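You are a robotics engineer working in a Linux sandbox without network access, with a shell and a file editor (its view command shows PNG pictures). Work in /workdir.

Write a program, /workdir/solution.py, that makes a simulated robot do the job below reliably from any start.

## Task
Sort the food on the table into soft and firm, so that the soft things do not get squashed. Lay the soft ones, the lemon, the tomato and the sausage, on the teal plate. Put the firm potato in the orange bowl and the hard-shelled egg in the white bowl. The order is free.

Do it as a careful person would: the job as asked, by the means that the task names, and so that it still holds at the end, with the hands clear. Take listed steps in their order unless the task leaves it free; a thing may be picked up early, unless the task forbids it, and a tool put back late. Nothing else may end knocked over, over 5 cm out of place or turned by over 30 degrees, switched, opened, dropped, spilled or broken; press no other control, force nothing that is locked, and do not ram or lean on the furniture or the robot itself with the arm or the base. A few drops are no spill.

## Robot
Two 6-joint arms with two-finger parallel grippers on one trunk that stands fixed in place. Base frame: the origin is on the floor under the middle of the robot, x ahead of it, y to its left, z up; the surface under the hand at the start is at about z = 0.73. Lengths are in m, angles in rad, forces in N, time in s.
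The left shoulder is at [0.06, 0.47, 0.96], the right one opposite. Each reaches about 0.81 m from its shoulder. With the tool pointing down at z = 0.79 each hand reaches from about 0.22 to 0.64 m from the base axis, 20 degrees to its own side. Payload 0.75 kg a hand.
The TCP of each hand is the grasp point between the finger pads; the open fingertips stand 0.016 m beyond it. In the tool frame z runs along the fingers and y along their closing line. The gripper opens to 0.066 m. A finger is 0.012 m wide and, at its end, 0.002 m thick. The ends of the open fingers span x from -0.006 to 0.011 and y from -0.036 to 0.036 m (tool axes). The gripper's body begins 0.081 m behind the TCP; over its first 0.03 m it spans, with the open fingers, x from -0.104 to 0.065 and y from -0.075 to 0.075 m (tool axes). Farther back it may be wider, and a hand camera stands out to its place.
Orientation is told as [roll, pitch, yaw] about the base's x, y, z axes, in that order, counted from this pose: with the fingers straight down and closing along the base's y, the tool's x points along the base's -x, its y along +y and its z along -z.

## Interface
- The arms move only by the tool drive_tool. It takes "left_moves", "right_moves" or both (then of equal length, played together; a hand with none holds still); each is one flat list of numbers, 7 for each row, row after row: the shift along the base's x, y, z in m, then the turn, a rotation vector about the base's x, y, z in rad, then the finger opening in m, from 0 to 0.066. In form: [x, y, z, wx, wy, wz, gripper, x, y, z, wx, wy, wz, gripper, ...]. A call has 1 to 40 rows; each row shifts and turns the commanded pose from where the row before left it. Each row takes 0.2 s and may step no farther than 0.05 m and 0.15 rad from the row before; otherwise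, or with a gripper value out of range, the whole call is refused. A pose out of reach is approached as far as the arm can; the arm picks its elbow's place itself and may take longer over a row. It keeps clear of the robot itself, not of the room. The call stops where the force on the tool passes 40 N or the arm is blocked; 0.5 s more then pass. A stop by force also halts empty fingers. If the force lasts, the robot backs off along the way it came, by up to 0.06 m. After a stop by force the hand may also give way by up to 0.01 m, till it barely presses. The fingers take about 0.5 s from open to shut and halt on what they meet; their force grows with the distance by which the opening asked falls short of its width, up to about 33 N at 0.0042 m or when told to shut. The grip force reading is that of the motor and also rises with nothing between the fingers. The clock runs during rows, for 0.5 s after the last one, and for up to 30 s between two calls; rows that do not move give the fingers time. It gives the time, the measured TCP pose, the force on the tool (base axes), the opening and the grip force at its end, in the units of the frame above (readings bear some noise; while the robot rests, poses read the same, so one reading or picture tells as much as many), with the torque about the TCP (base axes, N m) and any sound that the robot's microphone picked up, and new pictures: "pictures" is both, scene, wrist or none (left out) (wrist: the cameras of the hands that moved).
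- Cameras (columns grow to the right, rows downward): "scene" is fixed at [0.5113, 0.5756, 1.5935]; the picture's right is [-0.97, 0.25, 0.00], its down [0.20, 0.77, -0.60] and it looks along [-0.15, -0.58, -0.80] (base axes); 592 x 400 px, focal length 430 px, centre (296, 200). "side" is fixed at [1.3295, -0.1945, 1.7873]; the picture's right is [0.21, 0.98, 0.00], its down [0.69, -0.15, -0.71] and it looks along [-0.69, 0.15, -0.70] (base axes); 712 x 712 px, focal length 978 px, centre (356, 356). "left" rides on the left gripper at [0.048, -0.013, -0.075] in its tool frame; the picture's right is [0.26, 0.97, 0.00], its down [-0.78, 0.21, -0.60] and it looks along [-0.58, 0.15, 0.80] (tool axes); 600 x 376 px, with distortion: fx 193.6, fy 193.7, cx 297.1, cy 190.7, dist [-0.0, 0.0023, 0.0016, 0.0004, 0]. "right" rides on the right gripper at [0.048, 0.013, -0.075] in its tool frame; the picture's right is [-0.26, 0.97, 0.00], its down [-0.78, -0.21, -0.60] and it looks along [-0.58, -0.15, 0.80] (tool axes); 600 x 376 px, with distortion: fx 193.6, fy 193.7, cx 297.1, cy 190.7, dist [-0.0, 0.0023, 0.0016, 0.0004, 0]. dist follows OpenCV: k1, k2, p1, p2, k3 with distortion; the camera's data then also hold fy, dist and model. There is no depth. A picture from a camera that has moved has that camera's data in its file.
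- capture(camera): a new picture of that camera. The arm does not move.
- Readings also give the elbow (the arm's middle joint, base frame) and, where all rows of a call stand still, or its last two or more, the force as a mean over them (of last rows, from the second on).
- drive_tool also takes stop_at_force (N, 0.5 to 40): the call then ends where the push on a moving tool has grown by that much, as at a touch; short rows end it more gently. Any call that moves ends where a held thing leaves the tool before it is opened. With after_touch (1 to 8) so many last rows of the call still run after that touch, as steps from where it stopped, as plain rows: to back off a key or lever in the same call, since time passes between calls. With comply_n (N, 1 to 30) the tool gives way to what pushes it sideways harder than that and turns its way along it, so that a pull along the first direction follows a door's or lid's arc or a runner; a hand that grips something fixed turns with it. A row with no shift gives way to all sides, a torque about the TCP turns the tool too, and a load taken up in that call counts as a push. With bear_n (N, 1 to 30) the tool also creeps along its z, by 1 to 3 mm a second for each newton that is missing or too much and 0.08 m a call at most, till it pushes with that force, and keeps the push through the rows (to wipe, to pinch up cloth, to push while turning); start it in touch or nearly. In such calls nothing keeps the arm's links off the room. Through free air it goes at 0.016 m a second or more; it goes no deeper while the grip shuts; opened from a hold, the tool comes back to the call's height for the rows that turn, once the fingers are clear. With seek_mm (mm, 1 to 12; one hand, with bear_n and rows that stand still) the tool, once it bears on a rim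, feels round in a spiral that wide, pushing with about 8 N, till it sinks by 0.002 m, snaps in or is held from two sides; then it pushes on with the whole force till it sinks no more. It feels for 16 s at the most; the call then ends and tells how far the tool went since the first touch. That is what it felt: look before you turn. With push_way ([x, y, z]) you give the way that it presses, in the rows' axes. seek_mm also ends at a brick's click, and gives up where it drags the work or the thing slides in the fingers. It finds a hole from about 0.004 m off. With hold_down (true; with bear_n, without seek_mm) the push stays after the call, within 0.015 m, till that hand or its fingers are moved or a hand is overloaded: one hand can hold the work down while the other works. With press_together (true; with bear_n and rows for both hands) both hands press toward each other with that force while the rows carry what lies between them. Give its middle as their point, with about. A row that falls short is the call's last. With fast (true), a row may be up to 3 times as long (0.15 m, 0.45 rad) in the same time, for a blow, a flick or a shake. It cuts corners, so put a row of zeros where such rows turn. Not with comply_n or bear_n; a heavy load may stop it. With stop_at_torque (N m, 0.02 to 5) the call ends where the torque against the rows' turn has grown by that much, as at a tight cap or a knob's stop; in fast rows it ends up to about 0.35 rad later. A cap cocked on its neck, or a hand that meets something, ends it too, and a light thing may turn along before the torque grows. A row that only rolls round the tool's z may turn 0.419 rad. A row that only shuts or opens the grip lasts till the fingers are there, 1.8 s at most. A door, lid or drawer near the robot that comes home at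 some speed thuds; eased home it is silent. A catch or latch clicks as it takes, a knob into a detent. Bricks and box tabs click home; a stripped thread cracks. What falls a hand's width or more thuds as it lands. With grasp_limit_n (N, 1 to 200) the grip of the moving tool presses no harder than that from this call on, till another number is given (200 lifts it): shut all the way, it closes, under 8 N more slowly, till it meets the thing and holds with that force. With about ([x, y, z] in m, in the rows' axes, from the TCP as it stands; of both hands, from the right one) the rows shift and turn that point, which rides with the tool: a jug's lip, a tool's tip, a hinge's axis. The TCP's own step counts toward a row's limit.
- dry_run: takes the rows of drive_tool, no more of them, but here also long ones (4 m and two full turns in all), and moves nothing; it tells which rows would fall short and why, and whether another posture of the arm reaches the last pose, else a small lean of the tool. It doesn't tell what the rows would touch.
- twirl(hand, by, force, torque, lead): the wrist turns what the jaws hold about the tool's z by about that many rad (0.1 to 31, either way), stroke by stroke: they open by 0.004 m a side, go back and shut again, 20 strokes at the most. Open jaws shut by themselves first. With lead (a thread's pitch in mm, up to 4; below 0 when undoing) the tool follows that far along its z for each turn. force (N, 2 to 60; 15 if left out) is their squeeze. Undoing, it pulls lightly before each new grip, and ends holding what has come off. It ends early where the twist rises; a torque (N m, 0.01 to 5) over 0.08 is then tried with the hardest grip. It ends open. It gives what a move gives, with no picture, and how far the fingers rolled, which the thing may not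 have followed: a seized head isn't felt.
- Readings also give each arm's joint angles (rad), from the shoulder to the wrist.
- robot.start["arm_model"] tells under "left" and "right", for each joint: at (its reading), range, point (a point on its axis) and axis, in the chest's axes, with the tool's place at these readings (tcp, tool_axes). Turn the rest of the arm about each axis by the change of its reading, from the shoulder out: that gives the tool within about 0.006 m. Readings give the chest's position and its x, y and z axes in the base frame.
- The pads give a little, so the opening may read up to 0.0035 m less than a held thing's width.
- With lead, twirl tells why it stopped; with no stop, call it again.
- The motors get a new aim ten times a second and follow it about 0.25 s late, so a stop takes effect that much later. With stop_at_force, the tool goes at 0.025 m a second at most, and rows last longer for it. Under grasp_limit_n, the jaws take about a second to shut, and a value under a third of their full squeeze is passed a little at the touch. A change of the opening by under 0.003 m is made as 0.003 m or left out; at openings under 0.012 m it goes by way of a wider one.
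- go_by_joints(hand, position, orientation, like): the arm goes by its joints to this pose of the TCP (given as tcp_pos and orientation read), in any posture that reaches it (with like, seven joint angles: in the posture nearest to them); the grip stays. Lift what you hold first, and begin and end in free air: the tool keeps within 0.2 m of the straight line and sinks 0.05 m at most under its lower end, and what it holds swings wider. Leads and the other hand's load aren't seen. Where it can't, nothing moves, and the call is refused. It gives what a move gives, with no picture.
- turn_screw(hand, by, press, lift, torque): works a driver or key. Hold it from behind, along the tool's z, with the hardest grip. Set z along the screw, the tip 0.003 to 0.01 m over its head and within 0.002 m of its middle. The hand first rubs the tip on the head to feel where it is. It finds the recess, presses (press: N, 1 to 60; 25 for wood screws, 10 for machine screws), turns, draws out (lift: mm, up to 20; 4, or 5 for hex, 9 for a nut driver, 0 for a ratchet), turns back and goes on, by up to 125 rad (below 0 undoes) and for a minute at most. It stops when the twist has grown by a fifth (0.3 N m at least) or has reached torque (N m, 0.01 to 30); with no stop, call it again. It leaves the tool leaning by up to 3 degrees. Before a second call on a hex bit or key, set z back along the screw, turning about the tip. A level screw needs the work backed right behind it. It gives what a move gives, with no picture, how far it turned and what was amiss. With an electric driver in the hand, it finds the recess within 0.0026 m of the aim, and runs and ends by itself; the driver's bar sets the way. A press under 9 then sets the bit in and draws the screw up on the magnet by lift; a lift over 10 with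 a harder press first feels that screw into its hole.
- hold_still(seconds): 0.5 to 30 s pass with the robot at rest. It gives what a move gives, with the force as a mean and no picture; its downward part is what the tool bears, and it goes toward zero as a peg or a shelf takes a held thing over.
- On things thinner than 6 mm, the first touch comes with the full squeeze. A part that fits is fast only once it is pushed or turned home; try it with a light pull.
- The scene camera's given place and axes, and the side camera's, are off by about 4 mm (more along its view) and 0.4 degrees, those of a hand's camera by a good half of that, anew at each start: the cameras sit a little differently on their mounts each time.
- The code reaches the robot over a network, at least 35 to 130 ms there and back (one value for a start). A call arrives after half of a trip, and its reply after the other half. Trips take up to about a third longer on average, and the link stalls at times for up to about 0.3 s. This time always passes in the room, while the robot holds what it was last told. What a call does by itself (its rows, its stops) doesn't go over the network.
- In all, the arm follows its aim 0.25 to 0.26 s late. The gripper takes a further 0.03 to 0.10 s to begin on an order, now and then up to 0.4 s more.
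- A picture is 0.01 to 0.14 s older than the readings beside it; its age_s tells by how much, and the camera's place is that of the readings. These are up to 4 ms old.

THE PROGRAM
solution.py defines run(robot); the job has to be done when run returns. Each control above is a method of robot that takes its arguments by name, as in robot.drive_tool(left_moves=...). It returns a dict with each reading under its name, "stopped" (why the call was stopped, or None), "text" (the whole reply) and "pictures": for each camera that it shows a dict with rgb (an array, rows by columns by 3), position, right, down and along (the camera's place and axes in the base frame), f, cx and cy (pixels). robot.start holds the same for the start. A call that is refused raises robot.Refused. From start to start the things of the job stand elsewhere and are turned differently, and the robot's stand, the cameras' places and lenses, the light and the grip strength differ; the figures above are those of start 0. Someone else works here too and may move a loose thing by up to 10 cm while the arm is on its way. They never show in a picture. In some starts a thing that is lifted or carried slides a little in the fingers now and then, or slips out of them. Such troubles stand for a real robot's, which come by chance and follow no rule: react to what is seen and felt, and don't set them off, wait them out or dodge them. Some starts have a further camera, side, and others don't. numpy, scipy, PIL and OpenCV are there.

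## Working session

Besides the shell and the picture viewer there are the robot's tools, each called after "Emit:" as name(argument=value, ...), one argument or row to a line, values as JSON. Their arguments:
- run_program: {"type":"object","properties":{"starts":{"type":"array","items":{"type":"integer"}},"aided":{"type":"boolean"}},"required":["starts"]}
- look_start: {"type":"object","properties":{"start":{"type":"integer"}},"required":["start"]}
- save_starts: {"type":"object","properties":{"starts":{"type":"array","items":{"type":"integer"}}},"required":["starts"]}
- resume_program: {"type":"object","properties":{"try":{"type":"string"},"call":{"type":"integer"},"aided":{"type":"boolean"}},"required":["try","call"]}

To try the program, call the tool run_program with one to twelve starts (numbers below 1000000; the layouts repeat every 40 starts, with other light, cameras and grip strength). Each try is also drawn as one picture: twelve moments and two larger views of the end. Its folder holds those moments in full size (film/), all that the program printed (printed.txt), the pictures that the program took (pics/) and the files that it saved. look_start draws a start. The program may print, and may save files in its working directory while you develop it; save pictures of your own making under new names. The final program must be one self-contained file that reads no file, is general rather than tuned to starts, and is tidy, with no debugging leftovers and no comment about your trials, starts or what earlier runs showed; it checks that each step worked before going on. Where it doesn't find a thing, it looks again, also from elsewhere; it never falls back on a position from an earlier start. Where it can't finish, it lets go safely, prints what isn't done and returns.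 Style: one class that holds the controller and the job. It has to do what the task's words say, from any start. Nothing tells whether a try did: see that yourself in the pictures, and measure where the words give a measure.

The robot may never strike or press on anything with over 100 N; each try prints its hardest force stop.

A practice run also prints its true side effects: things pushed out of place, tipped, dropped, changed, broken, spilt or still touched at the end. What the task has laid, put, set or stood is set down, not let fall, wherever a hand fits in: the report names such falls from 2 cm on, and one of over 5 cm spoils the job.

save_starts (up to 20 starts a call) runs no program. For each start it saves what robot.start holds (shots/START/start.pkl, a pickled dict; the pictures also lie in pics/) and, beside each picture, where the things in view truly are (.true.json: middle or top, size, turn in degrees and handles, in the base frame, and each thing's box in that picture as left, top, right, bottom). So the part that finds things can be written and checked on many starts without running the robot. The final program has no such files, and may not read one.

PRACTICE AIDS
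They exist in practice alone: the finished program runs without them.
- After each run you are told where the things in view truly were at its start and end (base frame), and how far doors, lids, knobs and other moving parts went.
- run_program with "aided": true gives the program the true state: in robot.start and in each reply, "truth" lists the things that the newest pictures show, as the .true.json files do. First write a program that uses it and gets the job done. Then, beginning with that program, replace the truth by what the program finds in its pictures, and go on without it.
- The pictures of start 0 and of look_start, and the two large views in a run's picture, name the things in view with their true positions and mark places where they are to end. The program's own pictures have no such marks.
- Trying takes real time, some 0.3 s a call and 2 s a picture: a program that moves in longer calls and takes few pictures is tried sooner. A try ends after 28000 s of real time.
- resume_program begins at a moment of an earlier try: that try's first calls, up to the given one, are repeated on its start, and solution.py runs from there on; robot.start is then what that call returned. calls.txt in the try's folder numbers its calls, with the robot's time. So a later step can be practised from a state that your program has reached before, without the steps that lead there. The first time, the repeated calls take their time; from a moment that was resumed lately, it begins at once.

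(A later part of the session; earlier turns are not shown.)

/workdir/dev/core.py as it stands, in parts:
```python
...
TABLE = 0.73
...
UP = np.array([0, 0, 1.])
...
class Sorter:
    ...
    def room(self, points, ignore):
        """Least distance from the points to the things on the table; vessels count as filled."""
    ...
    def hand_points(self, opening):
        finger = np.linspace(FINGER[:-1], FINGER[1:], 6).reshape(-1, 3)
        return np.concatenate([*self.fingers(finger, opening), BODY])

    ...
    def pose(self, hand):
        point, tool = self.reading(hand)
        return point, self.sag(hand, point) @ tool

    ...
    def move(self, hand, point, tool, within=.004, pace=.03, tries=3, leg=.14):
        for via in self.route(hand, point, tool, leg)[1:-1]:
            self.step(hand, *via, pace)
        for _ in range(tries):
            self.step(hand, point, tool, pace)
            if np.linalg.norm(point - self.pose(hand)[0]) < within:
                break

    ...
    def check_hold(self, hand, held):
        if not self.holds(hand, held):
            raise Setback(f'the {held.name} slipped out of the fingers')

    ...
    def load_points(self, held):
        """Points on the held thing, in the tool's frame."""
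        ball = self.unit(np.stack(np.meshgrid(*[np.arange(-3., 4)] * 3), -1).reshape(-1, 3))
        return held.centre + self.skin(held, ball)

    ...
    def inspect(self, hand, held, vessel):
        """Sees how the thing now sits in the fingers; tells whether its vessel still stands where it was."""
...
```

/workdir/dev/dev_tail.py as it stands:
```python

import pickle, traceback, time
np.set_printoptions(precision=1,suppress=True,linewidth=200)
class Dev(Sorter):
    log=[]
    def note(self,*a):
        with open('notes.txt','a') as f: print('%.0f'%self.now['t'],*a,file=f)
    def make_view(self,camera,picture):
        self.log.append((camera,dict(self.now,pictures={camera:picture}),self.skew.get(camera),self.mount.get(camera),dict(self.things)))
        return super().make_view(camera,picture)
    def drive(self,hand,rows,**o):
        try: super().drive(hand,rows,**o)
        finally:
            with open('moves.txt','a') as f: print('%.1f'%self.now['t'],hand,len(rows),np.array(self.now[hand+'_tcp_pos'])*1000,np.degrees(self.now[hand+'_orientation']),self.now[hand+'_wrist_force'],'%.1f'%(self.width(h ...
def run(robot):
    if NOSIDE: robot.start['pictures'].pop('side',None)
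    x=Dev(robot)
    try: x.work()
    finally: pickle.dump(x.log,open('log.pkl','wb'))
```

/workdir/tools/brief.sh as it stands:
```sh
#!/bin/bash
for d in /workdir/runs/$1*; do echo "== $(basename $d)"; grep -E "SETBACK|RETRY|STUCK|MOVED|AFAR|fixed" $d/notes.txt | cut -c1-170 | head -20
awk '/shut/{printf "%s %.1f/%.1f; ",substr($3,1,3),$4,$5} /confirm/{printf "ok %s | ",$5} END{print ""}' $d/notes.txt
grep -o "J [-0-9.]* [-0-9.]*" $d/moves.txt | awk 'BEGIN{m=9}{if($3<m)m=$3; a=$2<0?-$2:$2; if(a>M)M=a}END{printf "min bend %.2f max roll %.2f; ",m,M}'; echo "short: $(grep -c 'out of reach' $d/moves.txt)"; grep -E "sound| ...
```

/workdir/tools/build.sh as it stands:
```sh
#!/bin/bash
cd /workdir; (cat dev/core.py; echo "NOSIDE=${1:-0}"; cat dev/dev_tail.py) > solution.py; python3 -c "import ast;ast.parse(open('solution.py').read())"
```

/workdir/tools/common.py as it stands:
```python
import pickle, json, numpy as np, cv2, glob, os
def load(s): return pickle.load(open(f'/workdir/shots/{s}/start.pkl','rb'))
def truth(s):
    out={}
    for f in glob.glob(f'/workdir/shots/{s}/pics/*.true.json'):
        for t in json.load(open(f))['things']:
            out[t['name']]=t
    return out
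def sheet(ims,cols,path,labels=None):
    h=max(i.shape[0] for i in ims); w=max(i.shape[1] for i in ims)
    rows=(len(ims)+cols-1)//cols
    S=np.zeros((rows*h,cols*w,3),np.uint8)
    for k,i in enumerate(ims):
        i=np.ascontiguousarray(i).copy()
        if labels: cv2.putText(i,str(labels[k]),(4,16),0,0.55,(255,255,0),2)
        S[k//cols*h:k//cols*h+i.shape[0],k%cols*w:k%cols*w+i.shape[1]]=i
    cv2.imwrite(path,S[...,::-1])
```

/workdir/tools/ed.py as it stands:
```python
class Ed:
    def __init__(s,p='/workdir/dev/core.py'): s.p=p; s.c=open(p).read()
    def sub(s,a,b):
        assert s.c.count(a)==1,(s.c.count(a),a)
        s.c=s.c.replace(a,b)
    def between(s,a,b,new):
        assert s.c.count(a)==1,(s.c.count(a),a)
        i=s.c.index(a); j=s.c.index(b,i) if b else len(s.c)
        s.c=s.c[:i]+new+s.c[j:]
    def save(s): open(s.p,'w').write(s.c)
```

```bash
cd /workdir; ls runs/015_start7 runs/016_start7 runs/014_start7; tail -12 runs/015_start7/notes.txt 2>/dev/null | cut -c1-140; tail -8 runs/015_start7/moves.txt 2>/dev/null | cut -c1-200; tail -3 runs/015_start7/calls.txt; echo; tail -30 runs/016_start7/notes.txt | grep -v sight| cut -c1-140; cat > solution.py <<'E'
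import numpy as np
def run(robot):
    r = robot.start; z0 = r['right_tcp_pos'][2]
    def go(dz, o, n, **k):
        return robot.drive_tool(right_moves=[0, 0, dz / n, 0, 0, 0, o] * n, **k)
    def to(z, o):
        for _ in range(4):
            r = go(0, o, 1); d = z - r['right_tcp_pos'][2]
            if abs(d) < .0015: break
            r = go(d, o, 5)
        return r
    for h in (.015, .025, .032, .04, .048, .056):
        r = to(z0 + h, 0); w = r['right_gripper_width']; z = r['right_tcp_pos'][2]
        r = go(0, .066, 8)
        print(h, round(z - z0, 4), w, [l for l in r['text'].split('\n') if 'heard' in l])
        if 'crash' in r['text']: break
        to(z0, .066); r = go(0, 0, 10, grasp_limit_n=7)
        if r['right_gripper_width'] < .035: print('lost'); break
E
```

```text
runs/014_start7:
calls.txt
film
film.png
log.pkl
notes.txt
pics
printed.txt
solution.py

runs/015_start7:
calls.txt
film
film.png
log.pkl
notes.txt
pics
printed.txt
solution.py

runs/016_start7:
calls.txt
film
film.png
log.pkl
notes.txt
pics
printed.txt
solution.py
16 stage potato 0 score 0.47 miss [  2.4  -3.1 127.9] skew [-0.1  0.2 -0. ] size 1.007 flank 0.1
18 stage potato 1 score 0.39 miss [-8.6  1.2 82.9] skew [-0.2 -1.6  0. ] size 1.011 flank 0.4
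23 stage potato 2 score 0.30 miss [ 0.8  1.8 54.1] skew [-0.9 -2.1 -0.2] size 1.011 flank 0.7
25 stage potato 3 score 0.19 miss [ 1.1 -0.  34.7] skew [-1.2 -2.1 -0.2] size 1.010 flank 0.7
24 27.8 s drive_tool
25 29.3 s drive_tool
26 31.3 s drive_tool

25 stage potato 3 score 0.17 miss [-0.3 -0.2 34.5] skew [-0.9 -2.1 -0.1] size 1.013 flank 0.5
32 TRIAL lost potato 0.02 0 [59.1] tcp z 47.0 the right arm was stopped: stopped in row 5 (right hand): the held thing left the tool; the co
40 stage potato 0 score 0.37 miss [  1.1  -4.9 127.7] skew [-0.1  0.3 -0. ] size 1.010 flank 0.1
42 stage potato 1 score 0.43 miss [-6.   0.7 87.7] skew [-0.3 -1.9 -0. ] size 1.014 flank 0.5
46 stage potato 2 score 0.37 miss [ 1.   2.4 54.9] skew [-1.  -2.2 -0.1] size 1.013 flank 0.6
50 stage potato 3 score 0.32 miss [-0.3  1.3 34. ] skew [-1.1 -2.1 -0.1] size 1.013 flank 0.4
52 stage potato 4 score 0.19 miss [-0.7 -0.4 33. ] skew [-1.1 -2.2 -0.1] size 1.012 flank 0.2
74 TRIAL potato back 16 dx 0 yaw 0.0 F 18.0/16.6 tcp z 42.8 w [63. 63. 63. 66.] pushed [2. 0. 0.] lift 25 thing 25 27 after [ 3. -2.  0.]
79 stage potato 0 score 0.52 miss [  5.4  -0.9 134.2] skew [-0.   0.2 -0. ] size 1.005 flank 0.0
82 stage potato 1 score 0.47 miss [-7.2  2.  81.6] skew [-0.3 -1.7  0.1] size 1.006 flank 0.4
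84 stage potato 2 score 0.32 miss [ 0.3  0.4 55.8] skew [-0.8 -2.  -0. ] size 1.005 flank 0.6
89 stage potato 3 score 0.25 miss [ 1.5  3.  34.3] skew [-1.2 -2.2 -0.2] size 1.004 flank 0.6
92 stage potato 4 score 0.16 miss [-0.6 -0.1 34.3] skew [-1.3 -2.1 -0.2] size 1.004 flank 0.4
113 TRIAL potato back 12 dx 0 yaw 0.0 F 18.0/16.7 tcp z 39.7 w [63. 63. 63. 66.] pushed [-1.  0.  0.] lift 25 thing 25 27 after [-3. -3.  0.
120 stage potato 0 score 0.46 miss [  1.6  -1.2 129.3] skew [-0.   0.1 -0. ] size 1.002 flank 0.1
122 stage potato 1 score 0.45 miss [-6.7  1.1 82.9] skew [-0.6 -1.9  0. ] size 1.005 flank 0.5
125 stage potato 2 score 0.37 miss [ 0.2 -0.2 54.3] skew [-1.  -2.2 -0. ] size 1.005 flank 0.6
128 stage potato 3 score 0.22 miss [-0.7 -0.3 33. ] skew [-1.3 -2.1 -0. ] size 1.004 flank 0.5
151 TRIAL potato back 8 dx 0 yaw 0.0 F 18.0/15.8 tcp z 35.2 w [62.7 62.7 62.7 66. ] pushed [-2.  2.  1.] lift 25 thing 25 27 after [-5.  0. 
157 stage potato 0 score 0.36 miss [  1.8  -3.5 131.3] skew [-0.1  0.2 -0. ] size 1.005 flank -0.1
160 stage potato 1 score 0.39 miss [-7.9  1.4 85.7] skew [-0.2 -1.8  0. ] size 1.008 flank 0.3
162 stage potato 2 score 0.35 miss [-0.   2.2 54.6] skew [-0.9 -2.2 -0.1] size 1.007 flank 0.5
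166 stage potato 3 score 0.29 miss [ 0.3  0.2 33. ] skew [-1.2 -2.1 -0.2] size 1.006 flank 0.3
189 TRIAL potato back 4 dx 0 yaw 0.0 F 18.0/16.8 tcp z 28.8 w [62.4 62.4 62.4 66. ] pushed [-1.  1.  0.] lift 25 thing 25 28 after [0. 1. 0.
205 stage tomato 0 score 0.69 miss [ -3.9  -3.9 127.4] skew [ 0.3  1.  -0. ] size 1.006 flank 0.6
210 stage tomato 1 score 0.73 miss [-4.4  0.2 82.2] skew [ 1.1  0.6 -0.1] size 1.006 flank 0.5
214 stage tomato 2 score 0.69 miss [ 1.   1.  55.6] skew [ 0.8  0.6 -0.1] size 1.006 flank 0.7
218 stage tomato 3 score 0.62 miss [-1.9  0.7 30.4] skew [ 0.6  0.8 -0.1] size 1.007 flank 0.5
221 stage tomato 4 score 0.66 miss [ 1.2 -0.3 34.5] skew [ 0.5  0.8 -0.2] size 1.005 flank 0.6
252 TRIAL tomato back 12 dx 0 yaw 0.0 F 3.0/4.0 tcp z 38.0 w [63.6 63.6 63.6 63.6 63.6 63.6 63.6 63.6 63.6 63.  66. ] pushed [0. 0. 0.] lift
```

Emit:
resume_program(
  try="024_start16",
  call=33,
)

```text
start 16: the program ran to its end; ended at 114 s after 46 calls; force stops 0; side effects: egg broken; egg was dropped, not set down; egg was let fall 6078 cm into its place; picture: runs/026_start16/film.png
truly, at the start (base frame, m): lemon middle [0.329, 0.049, 0.758]; teal melamine plate middle [0.631, 0.206, 0.74], turned -166.0 degrees; tomato middle [0.332, -0.045, 0.756]; sausage middle [0.332, 0.252, 0.742]; potato middle [0.435, -0.178, 0.756], turned -110.0 degrees; orange melamine bowl middle [0.57, -0.096, 0.758], turned 180.0 degrees; egg middle [0.317, -0.209, 0.749], turned -93.0 degrees; white melamine bowl middle [0.57, -0.256, 0.758], turned 180.0 degrees; cream checker middle [0.48, -0.386, 0.746], turned -168.0 degrees; cream checker middle [0.44, -0.426, 0.746], turned -118.0 degrees; cream checker middle [0.52, -0.426, 0.746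], turned -171.0 degrees
truly, at the end (base frame, m): lemon middle [0.329, 0.049, 0.758]; teal melamine plate middle [0.631, 0.206, 0.74], turned -166.0 degrees; tomato middle [0.332, -0.045, 0.756]; sausage middle [0.332, 0.252, 0.742]; potato middle [0.435, -0.178, 0.756], turned -110.0 degrees; orange melamine bowl middle [0.57, -0.096, 0.758], turned 180.0 degrees; egg middle [-0.73, -4.004, -60.003], turned -85.0 degrees; white melamine bowl middle [0.57, -0.256, 0.758], turned 180.0 degrees; cream checker middle [0.48, -0.386, 0.746], turned -168.0 degrees; cream checker middle [0.44, -0.426, 0.746], turned -118.0 degrees; cream checker middle [0.52, -0.426, 0.746], turned -171.0 degrees; cream checker middle [0.44, -0.506, 0.746], turned -119.0 degrees; cream checker middle [0.48, -0.546, 0.746], turned -177.0 degrees; cream checker middle [0.44, -0.586, 0.746], turned -100.0 degrees; red checker middle [0.6, -0.506, 0.746], turned -106.0 degrees; checker board middle [0.58, -0.526, 0.736], turned 180.0 degrees
0.015 0.0149 0.0421 []
0.025 0.0264 0.0421 []
0.032 0.0325 0.0413 []
0.04 0.0401 0.0374 ['heard: crash']
```

```bash
cd /workdir; cat > /tmp/e5.py <<'E'
import sys; sys.path.insert(0,'/workdir/tools')
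from ed import Ed
e=Ed()
e.between("    def carry(self","    def inspect(self",'''    def headroom(self, held, poses):
        """The height of the TCP at which the hand and its load pass over everything at these poses."""
        load = np.concatenate([self.load_points(held), self.hand_points(held.width)])
        swept = np.concatenate([point * [1, 1, 0] + load @ tool.T for point, tool in poses])
        height = TABLE + .026 - swept[:, 2].min()
        while height < TABLE + .2 and self.room(swept + height * UP, [held.name]) < .018:
            height += .004
        self.note('carry', held.name, 'bottom %.0f' % ((height + swept[:, 2].min() - TABLE) * 1000))
        return height + (.02 if held.name == 'sausage' else 0)      # its ends droop

    def carry(self, hand, held, plan):
        """Carries the held thing to over its place, each leg as low as it can, so that a slip does no harm."""
        route = self.route(hand, plan.point, plan.tool, .012)
        level = route[0][0][2]
        for end in range(len(route), 1, -5)[::-1]:
            leg, last = route[max(end - 6, 0):end], end == len(route)
            height = max(self.headroom(held, leg), plan.point[2] + .015 if last else 0)
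            if height > level + .008:
                point, tool = self.pose(hand)
                self.move(hand, np.r_[point[:2], height], tool, within=.008, pace=.012)
                self.check_hold(hand, held)
            (point, tool), level = leg[-1], height
            self.move(hand, np.r_[point[:2], height], tool, within=.007, pace=.02, tries=1 + last)
            self.check_hold(hand, held)

''')
e.sub("""        self.carry(hand, held, plan)
        self.move(hand, plan.point + .012""","""        point, tool = self.pose(hand)
        if np.linalg.norm((plan.point - point)[:2]) > .007 or np.linalg.norm(self.between(tool, plan.tool)) > .1:
            self.carry(hand, held, plan)
        self.move(hand, plan.point + .012""")
e.sub("tries=3, leg=.14):\n        for via in self.route(hand, point, tool, leg)","tries=3):\n        for via in self.route(hand, point, tool, .14)")
e.save()
E
python3 /tmp/e5.py; tools/build.sh 0
```

```text
(no output)
```

Emit:
run_program(
  starts=[43,47,45,46,57,59,88,93],
)

```text
start 43: the program ran to its end; ended at 380 s after 287 calls; force stops 0; side effects: none; picture: runs/027_start43/film.png
truly, at the start (base frame, m): lemon middle [0.471, 0.361, 0.758]; teal melamine plate middle [0.687, 0.386, 0.74], turned 77.0 degrees; tomato middle [0.288, 0.141, 0.756]; sausage middle [0.319, 0.359, 0.742]; potato middle [0.415, 0.115, 0.756], turned 161.0 degrees; orange melamine bowl middle [0.655, 0.144, 0.758], turned -59.0 degrees; egg middle [0.365, 0.018, 0.749], turned -160.0 degrees; white melamine bowl middle [0.556, -0.03, 0.758], turned 180.0 degrees; cream checker middle [0.466, -0.16, 0.746], turned -168.0 degrees; cream checker middle [0.426, -0.2, 0.746], turned -118.0 degrees; cream checker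 middle [0.506, -0.2, 0.746], turned -171.0 degrees; cream checker middle [0.426, -0.28, 0.746], turned -119.0 degrees; cream checker middle [0.466, -0.32, 0.746], turned -177.0 degrees; cream checker middle [0.426, -0.36, 0.746], turned -100.0 degrees; red checker middle [0.586, -0.28, 0.746], turned -106.0 degrees; red checker middle [0.626, -0.24, 0.746], turned -108.0 degrees
truly, at the end (base frame, m): lemon middle [0.719, 0.43, 0.762]; teal melamine plate middle [0.687, 0.386, 0.74], turned 77.0 degrees; tomato middle [0.712, 0.338, 0.76]; sausage middle [0.632, 0.396, 0.746]; potato middle [0.663, 0.142, 0.76], turned 137.0 degrees; orange melamine bowl middle [0.657, 0.142, 0.758], turned -59.0 degrees; egg middle [0.566, -0.024, 0.753], turned 174.0 degrees; white melamine bowl middle [0.556, -0.03, 0.758], turned -180.0 degrees; cream checker middle [0.426, -0.28, 0.746], turned -119.0 degrees; cream checker middle [0.426, -0.36, 0.746], turned -100.0 degrees; cream checker middle [0.426, -0.2, 0.746], turned -118.0 degrees; cream checker middle [0.426, -0.44, 0.746], turned -127.0 degrees; cream checker middle [0.466, -0.32, 0.746], turned -177.0 degrees; cream checker middle [0.466, -0.4, 0.746], turned -159.0 degrees

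start 47: the program ran to its end; ended at 378 s after 274 calls; force stops 0; side effects: none; picture: runs/027_start47/film.png
truly, at the start (base frame, m): lemon middle [0.391, 0.06, 0.758]; teal melamine plate middle [0.615, 0.155, 0.74], turned 13.0 degrees; tomato middle [0.429, -0.102, 0.756]; sausage middle [0.377, 0.239, 0.742]; potato middle [0.455, -0.22, 0.756], turned 73.0 degrees; orange melamine bowl middle [0.593, -0.07, 0.758], turned 180.0 degrees; egg middle [0.32, -0.199, 0.749], turned -108.0 degrees; white melamine bowl middle [0.618, -0.241, 0.758], turned 97.0 degrees; cream checker middle [0.503, -0.36, 0.746], turned -168.0 degrees; cream checker middle [0.463, -0.4, 0.746], turned -118.0 degrees; cream checker middle [0.543, -0.4, 0.746], turned -171.0 degrees; cream checker middle [0.463, -0.48, 0.746], turned -119.0 degrees; cream checker middle [0.503, -0.52, 0.746], turned -177.0 degrees
truly, at the end (base frame, m): lemon middle [0.656, 0.192, 0.762]; teal melamine plate middle [0.615, 0.155, 0.74], turned 13.0 degrees; tomato middle [0.602, 0.111, 0.76]; sausage middle [0.572, 0.176, 0.746]; potato middle [0.599, -0.069, 0.76], turned 51.0 degrees; orange melamine bowl middle [0.592, -0.07, 0.758], turned 178.0 degrees; egg middle [0.617, -0.243, 0.753], turned -83.0 degrees; white melamine bowl middle [0.618, -0.241, 0.758], turned 97.0 degrees; cream checker middle [0.463, -0.4, 0.746], turned -118.0 degrees

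start 45: the program ran to its end; ended at 367 s after 269 calls; force stops 0; side effects: none; picture: runs/027_start45/film.png
truly, at the start (base frame, m): lemon middle [0.301, 0.025, 0.758]; teal melamine plate middle [0.608, 0.081, 0.74], turned 0.0 degrees; tomato middle [0.429, -0.023, 0.756]; sausage middle [0.339, 0.152, 0.742]; potato middle [0.402, -0.192, 0.756], turned -15.0 degrees; orange melamine bowl middle [0.625, -0.115, 0.758], turned 4.0 degrees; egg middle [0.325, -0.233, 0.749], turned -91.0 degrees; white melamine bowl middle [0.582, -0.279, 0.758], turned 81.0 degrees; cream checker middle [0.478, -0.41, 0.746], turned -168.0 degrees; cream checker middle [0.438, -0.45, 0.746], turned -118.0 degrees; cream checker middle [0.518, -0.45, 0.746], turned -171.0 degrees; cream checker middle [0.438, -0.53, 0.746], turned -119.0 degrees
truly, at the end (base frame, m): lemon middle [0.665, 0.112, 0.762]; teal melamine plate middle [0.608, 0.081, 0.74], turned 0.0 degrees; tomato middle [0.611, 0.032, 0.76]; sausage middle [0.564, 0.111, 0.746]; potato middle [0.633, -0.113, 0.76], turned 38.0 degrees; orange melamine bowl middle [0.627, -0.115, 0.758], turned 4.0 degrees; egg middle [0.58, -0.281, 0.753], turned -89.0 degrees; white melamine bowl middle [0.582, -0.279, 0.758], turned 81.0 degrees; cream checker middle [0.438, -0.45, 0.746], turned -118.0 degrees

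start 46: the program ran to its end; ended at 356 s after 257 calls; force stops 0; side effects: none; picture: runs/027_start46/film.png
truly, at the start (base frame, m): lemon middle [0.291, 0.215, 0.758]; teal melamine plate middle [0.568, 0.294, 0.74], turned 105.0 degrees; tomato middle [0.428, 0.081, 0.756]; sausage middle [0.283, 0.332, 0.742]; potato middle [0.301, 0.03, 0.756], turned -84.0 degrees; orange melamine bowl middle [0.569, 0.03, 0.758], turned 180.0 degrees; egg middle [0.244, -0.049, 0.749], turned -72.0 degrees; white melamine bowl middle [0.626, -0.126, 0.758], turned -97.0 degrees; cream checker middle [0.479, -0.26, 0.746], turned -168.0 degrees; cream checker middle [0.439, -0.3, 0.746], turned -118.0 degrees; cream checker middle [0.519, -0.3, 0.746], turned -171.0 degrees; cream checker middle [0.439, -0.38, 0.746], turned -119.0 degrees
truly, at the end (base frame, m): lemon middle [0.601, 0.337, 0.762]; teal melamine plate middle [0.568, 0.294, 0.74], turned 105.0 degrees; tomato middle [0.57, 0.255, 0.76]; sausage middle [0.514, 0.316, 0.746]; potato middle [0.572, 0.026, 0.76], turned -35.0 degrees; orange melamine bowl middle [0.569, 0.03, 0.758], turned -179.0 degrees; egg middle [0.635, -0.127, 0.753], turned -85.0 degrees; white melamine bowl middle [0.625, -0.13, 0.758], turned -95.0 degrees; cream checker middle [0.439, -0.3, 0.746], turned -118.0 degrees; cream checker middle [0.439, -0.38, 0.746], turned -119.0 degrees; cream checker middle [0.439, -0.46, 0.746], turned -100.0 degrees; cream checker middle [0.479, -0.26, 0.746], turned -168.0 degrees

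start 57: the program ran to its end; ended at 397 s after 274 calls; force stops 0; side effects: none; picture: runs/027_start57/film.png
truly, at the start (base frame, m): lemon middle [0.488, 0.08, 0.758]; teal melamine plate middle [0.677, 0.171, 0.74], turned 76.0 degrees; tomato middle [0.344, 0.003, 0.756]; sausage middle [0.467, 0.229, 0.742]; potato middle [0.321, -0.135, 0.756], turned 143.0 degrees; orange melamine bowl middle [0.63, -0.07, 0.758], turned 180.0 degrees; egg middle [0.32, -0.346, 0.749], turned 26.0 degrees; white melamine bowl middle [0.545, -0.226, 0.758], turned 179.0 degrees; cream checker middle [0.54, -0.36, 0.746], turned -168.0 degrees; cream checker middle [0.5, -0.4, 0.746], turned -118.0 degrees
truly, at the end (base frame, m): lemon middle [0.731, 0.197, 0.762]; teal melamine plate middle [0.676, 0.171, 0.74], turned 76.0 degrees; tomato middle [0.681, 0.118, 0.76]; sausage middle [0.629, 0.19, 0.746]; potato middle [0.642, -0.072, 0.76], turned 39.0 degrees; orange melamine bowl middle [0.635, -0.069, 0.758], turned 179.0 degrees; egg middle [0.545, -0.226, 0.753], turned 108.0 degrees; white melamine bowl middle [0.545, -0.226, 0.758], turned 179.0 degrees

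start 59: the program ran to its end; ended at 389 s after 277 calls; force stops 0; side effects: none; picture: runs/027_start59/film.png
truly, at the start (base frame, m): lemon middle [0.377, 0.009, 0.758]; teal melamine plate middle [0.616, 0.096, 0.74], turned -90.0 degrees; tomato middle [0.359, -0.165, 0.756]; sausage middle [0.351, 0.165, 0.742]; potato middle [0.309, -0.298, 0.756], turned -55.0 degrees; orange melamine bowl middle [0.633, -0.122, 0.758], turned -62.0 degrees; egg middle [0.42, -0.405, 0.75], turned 11.0 degrees; white melamine bowl middle [0.594, -0.316, 0.758], turned -170.0 degrees; cream checker middle [0.494, -0.46, 0.746], turned -168.0 degrees; cream checker middle [0.454, -0.5, 0.746], turned -118.0 degrees; cream checker middle [0.534, -0.5, 0.746], turned -171.0 degrees; cream checker middle [0.454, -0.58, 0.746], turned -119.0 degrees
truly, at the end (base frame, m): lemon middle [0.673, 0.125, 0.762]; teal melamine plate middle [0.616, 0.096, 0.74], turned -91.0 degrees; tomato middle [0.608, 0.051, 0.76]; sausage middle [0.576, 0.126, 0.746]; potato middle [0.634, -0.116, 0.761], turned -106.0 degrees; orange melamine bowl middle [0.63, -0.122, 0.758], turned -62.0 degrees; egg middle [0.595, -0.332, 0.754], turned 72.0 degrees; white melamine bowl middle [0.595, -0.317, 0.758], turned -170.0 degrees

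start 88: the program ran to its end; ended at 367 s after 269 calls; force stops 0; side effects: none; picture: runs/027_start88/film.png
truly, at the start (base frame, m): lemon middle [0.374, 0.124, 0.758]; teal melamine plate middle [0.662, 0.228, 0.74], turned -4.0 degrees; tomato middle [0.324, -0.039, 0.756]; sausage middle [0.33, 0.286, 0.742]; potato middle [0.448, -0.014, 0.756], turned -41.0 degrees; orange melamine bowl middle [0.589, -0.013, 0.758], turned -2.0 degrees; egg middle [0.354, -0.247, 0.75], turned 127.0 degrees; white melamine bowl middle [0.658, -0.188, 0.758], turned 2.0 degrees; cream checker middle [0.507, -0.31, 0.746], turned -168.0 degrees; cream checker middle [0.467, -0.35, 0.746], turned -118.0 degrees; cream checker middle [0.547, -0.35, 0.746], turned -171.0 degrees; cream checker middle [0.467, -0.43, 0.746], turned -119.0 degrees
truly, at the end (base frame, m): lemon middle [0.707, 0.26, 0.762]; teal melamine plate middle [0.66, 0.228, 0.74], turned -4.0 degrees; tomato middle [0.671, 0.18, 0.76]; sausage middle [0.604, 0.246, 0.746]; potato middle [0.596, -0.006, 0.76], turned -130.0 degrees; orange melamine bowl middle [0.593, -0.01, 0.758], turned -2.0 degrees; egg middle [0.665, -0.183, 0.754], turned 112.0 degrees; white melamine bowl middle [0.656, -0.189, 0.758], turned 2.0 degrees; cream checker middle [0.467, -0.35, 0.746], turned -118.0 degrees

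start 93: the program ran to its end; ended at 373 s after 264 calls; force stops 0; side effects: none; picture: runs/027_start93/film.png
truly, at the start (base frame, m): lemon middle [0.297, 0.164, 0.758]; teal melamine plate middle [0.56, 0.221, 0.74], turned 87.0 degrees; tomato middle [0.297, 0.048, 0.756]; sausage middle [0.335, 0.318, 0.742]; potato middle [0.426, -0.07, 0.756], turned 152.0 degrees; orange melamine bowl middle [0.569, 0.02, 0.758], turned 87.0 degrees; egg middle [0.303, -0.263, 0.749], turned 44.0 degrees; white melamine bowl middle [0.563, -0.13, 0.758], turned 180.0 degrees; cream checker middle [0.473, -0.26, 0.746], turned -168.0 degrees; cream checker middle [0.433, -0.3, 0.746], turned -118.0 degrees; cream checker middle [0.513, -0.3, 0.746], turned -171.0 degrees; cream checker middle [0.433, -0.38, 0.746], turned -119.0 degrees
truly, at the end (base frame, m): lemon middle [0.595, 0.254, 0.762]; teal melamine plate middle [0.56, 0.221, 0.74], turned 87.0 degrees; tomato middle [0.548, 0.174, 0.76]; sausage middle [0.507, 0.245, 0.746]; potato middle [0.568, 0.035, 0.77], turned -114.0 degrees; orange melamine bowl middle [0.562, 0.02, 0.758], turned 87.0 degrees; egg middle [0.56, -0.131, 0.753], turned -41.0 degrees; white melamine bowl middle [0.563, -0.13, 0.758], turned 180.0 degrees; cream checker middle [0.433, -0.3, 0.746], turned -118.0 degrees; cream checker middle [0.433, -0.38, 0.746], turned -119.0 degrees; cream checker middle [0.433, -0.46, 0.746], turned -100.0 degrees; cream checker middle [0.473, -0.26, 0.746], turned -168.0 degrees
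```

```bash
cd /workdir; tools/brief.sh 027; for s in 43 46 93; do grep -E "carry" runs/027_start$s/notes.txt | awk '{if($3!=p)printf "| %s ",$3; p=$3; printf "%s ",$5} END{print ""}'; done; grep -E "release potato" runs/027_*/notes.txt | cut -c10-110; awk '$1>=44 && $1<=75' runs/027_start46/moves.txt | cut -c1-100; grep -h "sees" runs/027_*/notes.txt runs/024_*/notes.txt runs/023_*/notes.txt | sed 's/.*sees//; s/[][]/ /g' | awk '{x=$(NF-2);y=$(NF-1); if(x*x+y*y>900)print}'; python3 - <<'E'
import sys; sys.path.insert(0,'/workdir/tools')
from common import *
print(os.listdir('/workdir/runs/027_start93/film'))
E
```

```text
== 027_start43
288 STUCK 0.0638 5
292 STUCK 0.0638 6
egg 47.5/7.8; ok 0.80 | pot 64.2/15.8; ok 0.42 | sau 20.9/1.1; ok 0.60 | tom 64.0/3.1; ok 0.64 | lem 55.3/4.4; ok 0.73 | 
min bend 0.43 max roll 0.13; short: 0
== 027_start45
egg 42.8/8.7; ok 0.84 | pot 61.9/17.0; ok 0.43 | sau 21.1/0.4; ok 0.74 | tom 61.9/4.0; ok 0.62 | lem 55.9/2.9; ok 0.77 | 
min bend 0.40 max roll 0.31; short: 0
== 027_start46
egg 42.8/7.0; ok 0.80 | pot 62.0/17.2; ok 0.41 | sau 19.6/1.6; ok 0.62 | tom 62.8/4.2; ok 0.58 | lem 55.2/4.4; ok 0.71 | 
min bend 0.37 max roll 0.17; short: 0
== 027_start47
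egg 41.3/7.6; ok 0.81 | pot 61.6/17.0; ok 0.42 | sau 17.9/1.9; ok 0.64 | tom 62.8/2.5; ok 0.60 | lem 55.0/4.5; ok 0.75 | 
min bend 0.52 max roll 0.09; short: 0
== 027_start57
egg 42.1/6.0; ok 0.77 | pot 62.1/16.8; ok 0.48 | sau 19.8/1.0; ok 0.58 | tom 62.8/4.0; ok 0.59 | lem 55.9/3.6; ok 0.55 | 
min bend 0.51 max roll 0.12; short: 0
== 027_start59
egg 41.1/8.3; ok 0.69 | pot 63.6/16.3; ok 0.42 | sau 17.7/1.9; ok 0.64 | tom 59.5/2.6; tom 59.2/4.0; tom 60.9/4.5; ok 0.60 | lem 55.1/5.2; ok 0.73 | 
min bend 0.39 max roll 0.12; short: 0
== 027_start88
egg 41.3/5.9; ok 0.86 | pot 64.3/17.4; ok 0.56 | sau 18.3/1.7; ok 0.59 | tom 62.8/3.9; ok 0.66 | lem 55.5/3.2; ok 0.74 | 
min bend 0.49 max roll 0.17; short: 0
== 027_start93
137 VESSEL MOVED orange bowl [ 0.1 14.  -1.3]
egg 43.2/6.5; ok 0.75 | pot 63.9/16.2; ok 0.47 | sau 17.7/1.1; ok 0.65 | tom 63.0/3.6; ok 0.63 | lem 55.2/3.6; ok 0.64 | 
min bend 0.38 max roll 0.14; short: 0
| egg 26 46 74 74 | potato 26 26 54 74 74 | sausage 26 38 74 78 66 38 | tomato 26 26 26 26 26 34 38 38 | lemon 26 30 38 50 50 
| egg 26 26 26 26 26 78 78 | potato 26 58 70 78 78 | sausage 26 34 38 38 | tomato 26 26 38 38 | lemon 26 26 38 50 58 58 
| egg 26 26 26 78 78 | potato 62 78 78 74 74 | sausage 26 38 38 38 | tomato 26 26 30 42 42 | lemon 26 26 38 50 58 54 
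start43/notes.txt:123 release potato [657.7 139.5 780.5] tilt 33 lift 12.1 room 63.5
start45/notes.txt:129 release potato [ 615.1 -121.9  775.6] tilt 30 lift 12.7 room 20.8
start46/notes.txt:132 release potato [561.2  36.2 774.5] tilt 32 lift 13.5 room 32.2
start47/notes.txt:130 release potato [583.8 -74.6 771.8] tilt 30 lift 12.2 room 32.5
start57/notes.txt:142 release potato [623.9 -86.4 777.3] tilt 38 lift 15.1 room 15.3
start59/notes.txt:138 release potato [ 632.8 -112.1  782.2] tilt 31 lift 10.1 room 46.2
start88/notes.txt:126 release potato [592.8 -12.9 786.6] tilt 39 lift 14.0 room 39.1
start93/notes.txt:140 release potato [570.7  38.3 795.6] tilt 45 lift 15.7 room 26.9
44.3 right 6 [242.2 -44.5 756.5] [-1.9 -2.7 41.9] [-2.1, -6.8, 5.5] 62.0 0.1 J -0.07 0.81  []
46.7 right 2 [242.2 -43.6 756.3] [-1.7 -2.8 41.9] [-3.2, -6.6, 3.6] 42.8 7.0 J -0.07 0.81  []
47.5 right 1 [242.3 -43.6 756.3] [-1.8 -2.8 41.9] [-3.2, -5.7, 4.8] 42.8 7.0 J -0.07 0.81  []
49.0 right 4 [241.1 -45.4 781.6] [-2.  -2.3 41.8] [-2.5, -3.0, -9.3] 42.8 7.0 J -0.07 0.88  []
50.3 right 3 [276.4 -49.9 783.6] [-1.9 -5.4 41.2] [-3.8, -7.5, -1.7] 42.8 6.9 J -0.09 0.83  []
51.7 right 4 [334.  -63.1 781.5] [-2.8 -9.3 39.7] [-7.8, -12.1, 4.6] 42.8 7.4 J -0.14 0.77  []
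53.1 right 4 [393.1 -74.1 782.3] [ -3.1 -13.5  38.5] [-10.3, -12.3, 4.1] 42.8 6.5 J -0.16 0.72  []
54.5 right 4 [450.  -86.6 781.1] [ -3.4 -17.3  37. ] [-12.5, -11.6, 3.5] 42.8 7.6 J -0.17 0.68  []
55.9 right 4 [507.2 -99.6 780.8] [ -3.  -21.3  35.4] [-15.2, -12.4, 2.8] 42.8 6.6 J -0.15 0.65  []
57.8 right 6 [508.1 -97.8 828.8] [ -2.7 -20.8  35.7] [0.0, 0.2, -9.3] 42.8 6.5 J -0.12 0.77  []
59.1 right 4 [ 566.  -109.   840.3] [ -2.2 -26.3  33.9] [-17.5, -13.4, 1.7] 42.8 7.1 J -0.09 0.74  [
60.6 right 4 [ 623.2 -123.9  833.7] [ -1.8 -29.6  31.8] [-24.0, -14.5, 0.3] 42.8 6.3 J -0.05 0.77  [
61.4 right 1 [ 624.1 -123.4  833.6] [ -1.8 -29.6  31.8] [-24.1, -13.9, 0.8] 42.8 6.6 J -0.05 0.77  [
64.0 right 9 [ 621.9 -124.5  777.1] [ -1.7 -29.5  31.7] [5.2, 2.7, 4.2] 42.8 7.2 J -0.06 0.65  []
65.6 right 5 [ 622.3 -124.6  764.7] [ -1.8 -29.7  31.7] [-18.2, -10.6, 6.7] 42.6 6.7 J -0.06 0.62  [
66.8 right 2 [ 622.8 -123.5  764.1] [ -2.3 -29.8  32. ] [-14.6, -9.4, 5.8] 58.4 0.1 J -0.07 0.62  []
68.6 right 6 [ 618.4 -124.8  793.1] [ -1.8 -28.6  31.6] [-0.3, 0.5, -8.2] 58.6 0.1 J -0.06 0.70  []
70.6 right 7 [ 625.7 -120.3  872. ] [ -2.4 -30.2  32.5] [-2.5, 0.0, -9.9] 58.6 0.0 J -0.05 0.85  []
71.8 right 2 [ 625.6 -120.2  875. ] [ -2.3 -30.   32.5] [-0.6, 1.7, -7.0] 65.6 0.1 J -0.05 0.86  []
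73.4 right 5 [ 587.9 -146.9  897.9] [ -1.7 -22.4  31.5] [23.7, 15.5, -2.1] 65.6 0.0 J -0.04 0.99  []
74.2 right 1 [ 587.5 -147.3  897.6] [ -1.7 -22.3  31.4] [22.1, 15.5, -2.6] 65.6 0.2 J -0.04 0.99  []
 orange bowl score 0.18 agree 0.47 moved  -11.8  34.4   0.5 
 orange bowl score 0.20 agree 0.65 moved  -0.1 41.2  0.3 
 white bowl score 0.30 agree 0.73 moved   38.8 -39.4  -0.1 
 white bowl score 0.21 agree 0.40 moved  32.5 19.1 -0.8 
 sausage score 0.64 agree 0.97 moved   25.5 -29.5   0.1 
 lemon score 0.35 agree 0.61 moved   18.4 -28.9  -0.  
 lemon score 0.74 agree 0.99 moved   25.5 -27.2   0.  
 plate score 0.55 agree 0.50 moved  27.9 27.4  0.6 
 white bowl score 0.33 agree 0.43 moved  30.8 24.3  0.1 
 plate score 0.57 agree 0.69 moved   11.5 -49.2   0.5 
 plate score 0.68 agree 0.99 moved  -7.8 51.1 -0.  
['08_222s.png', '06_145s.png', '03_66s.png', '11_373s.png', '04_86s.png', '10_319s.png', '00_0s.png', '01_20s.png', '02_42s.png', '09_263s.png', '07_178s.png', '05_109s.png']
```

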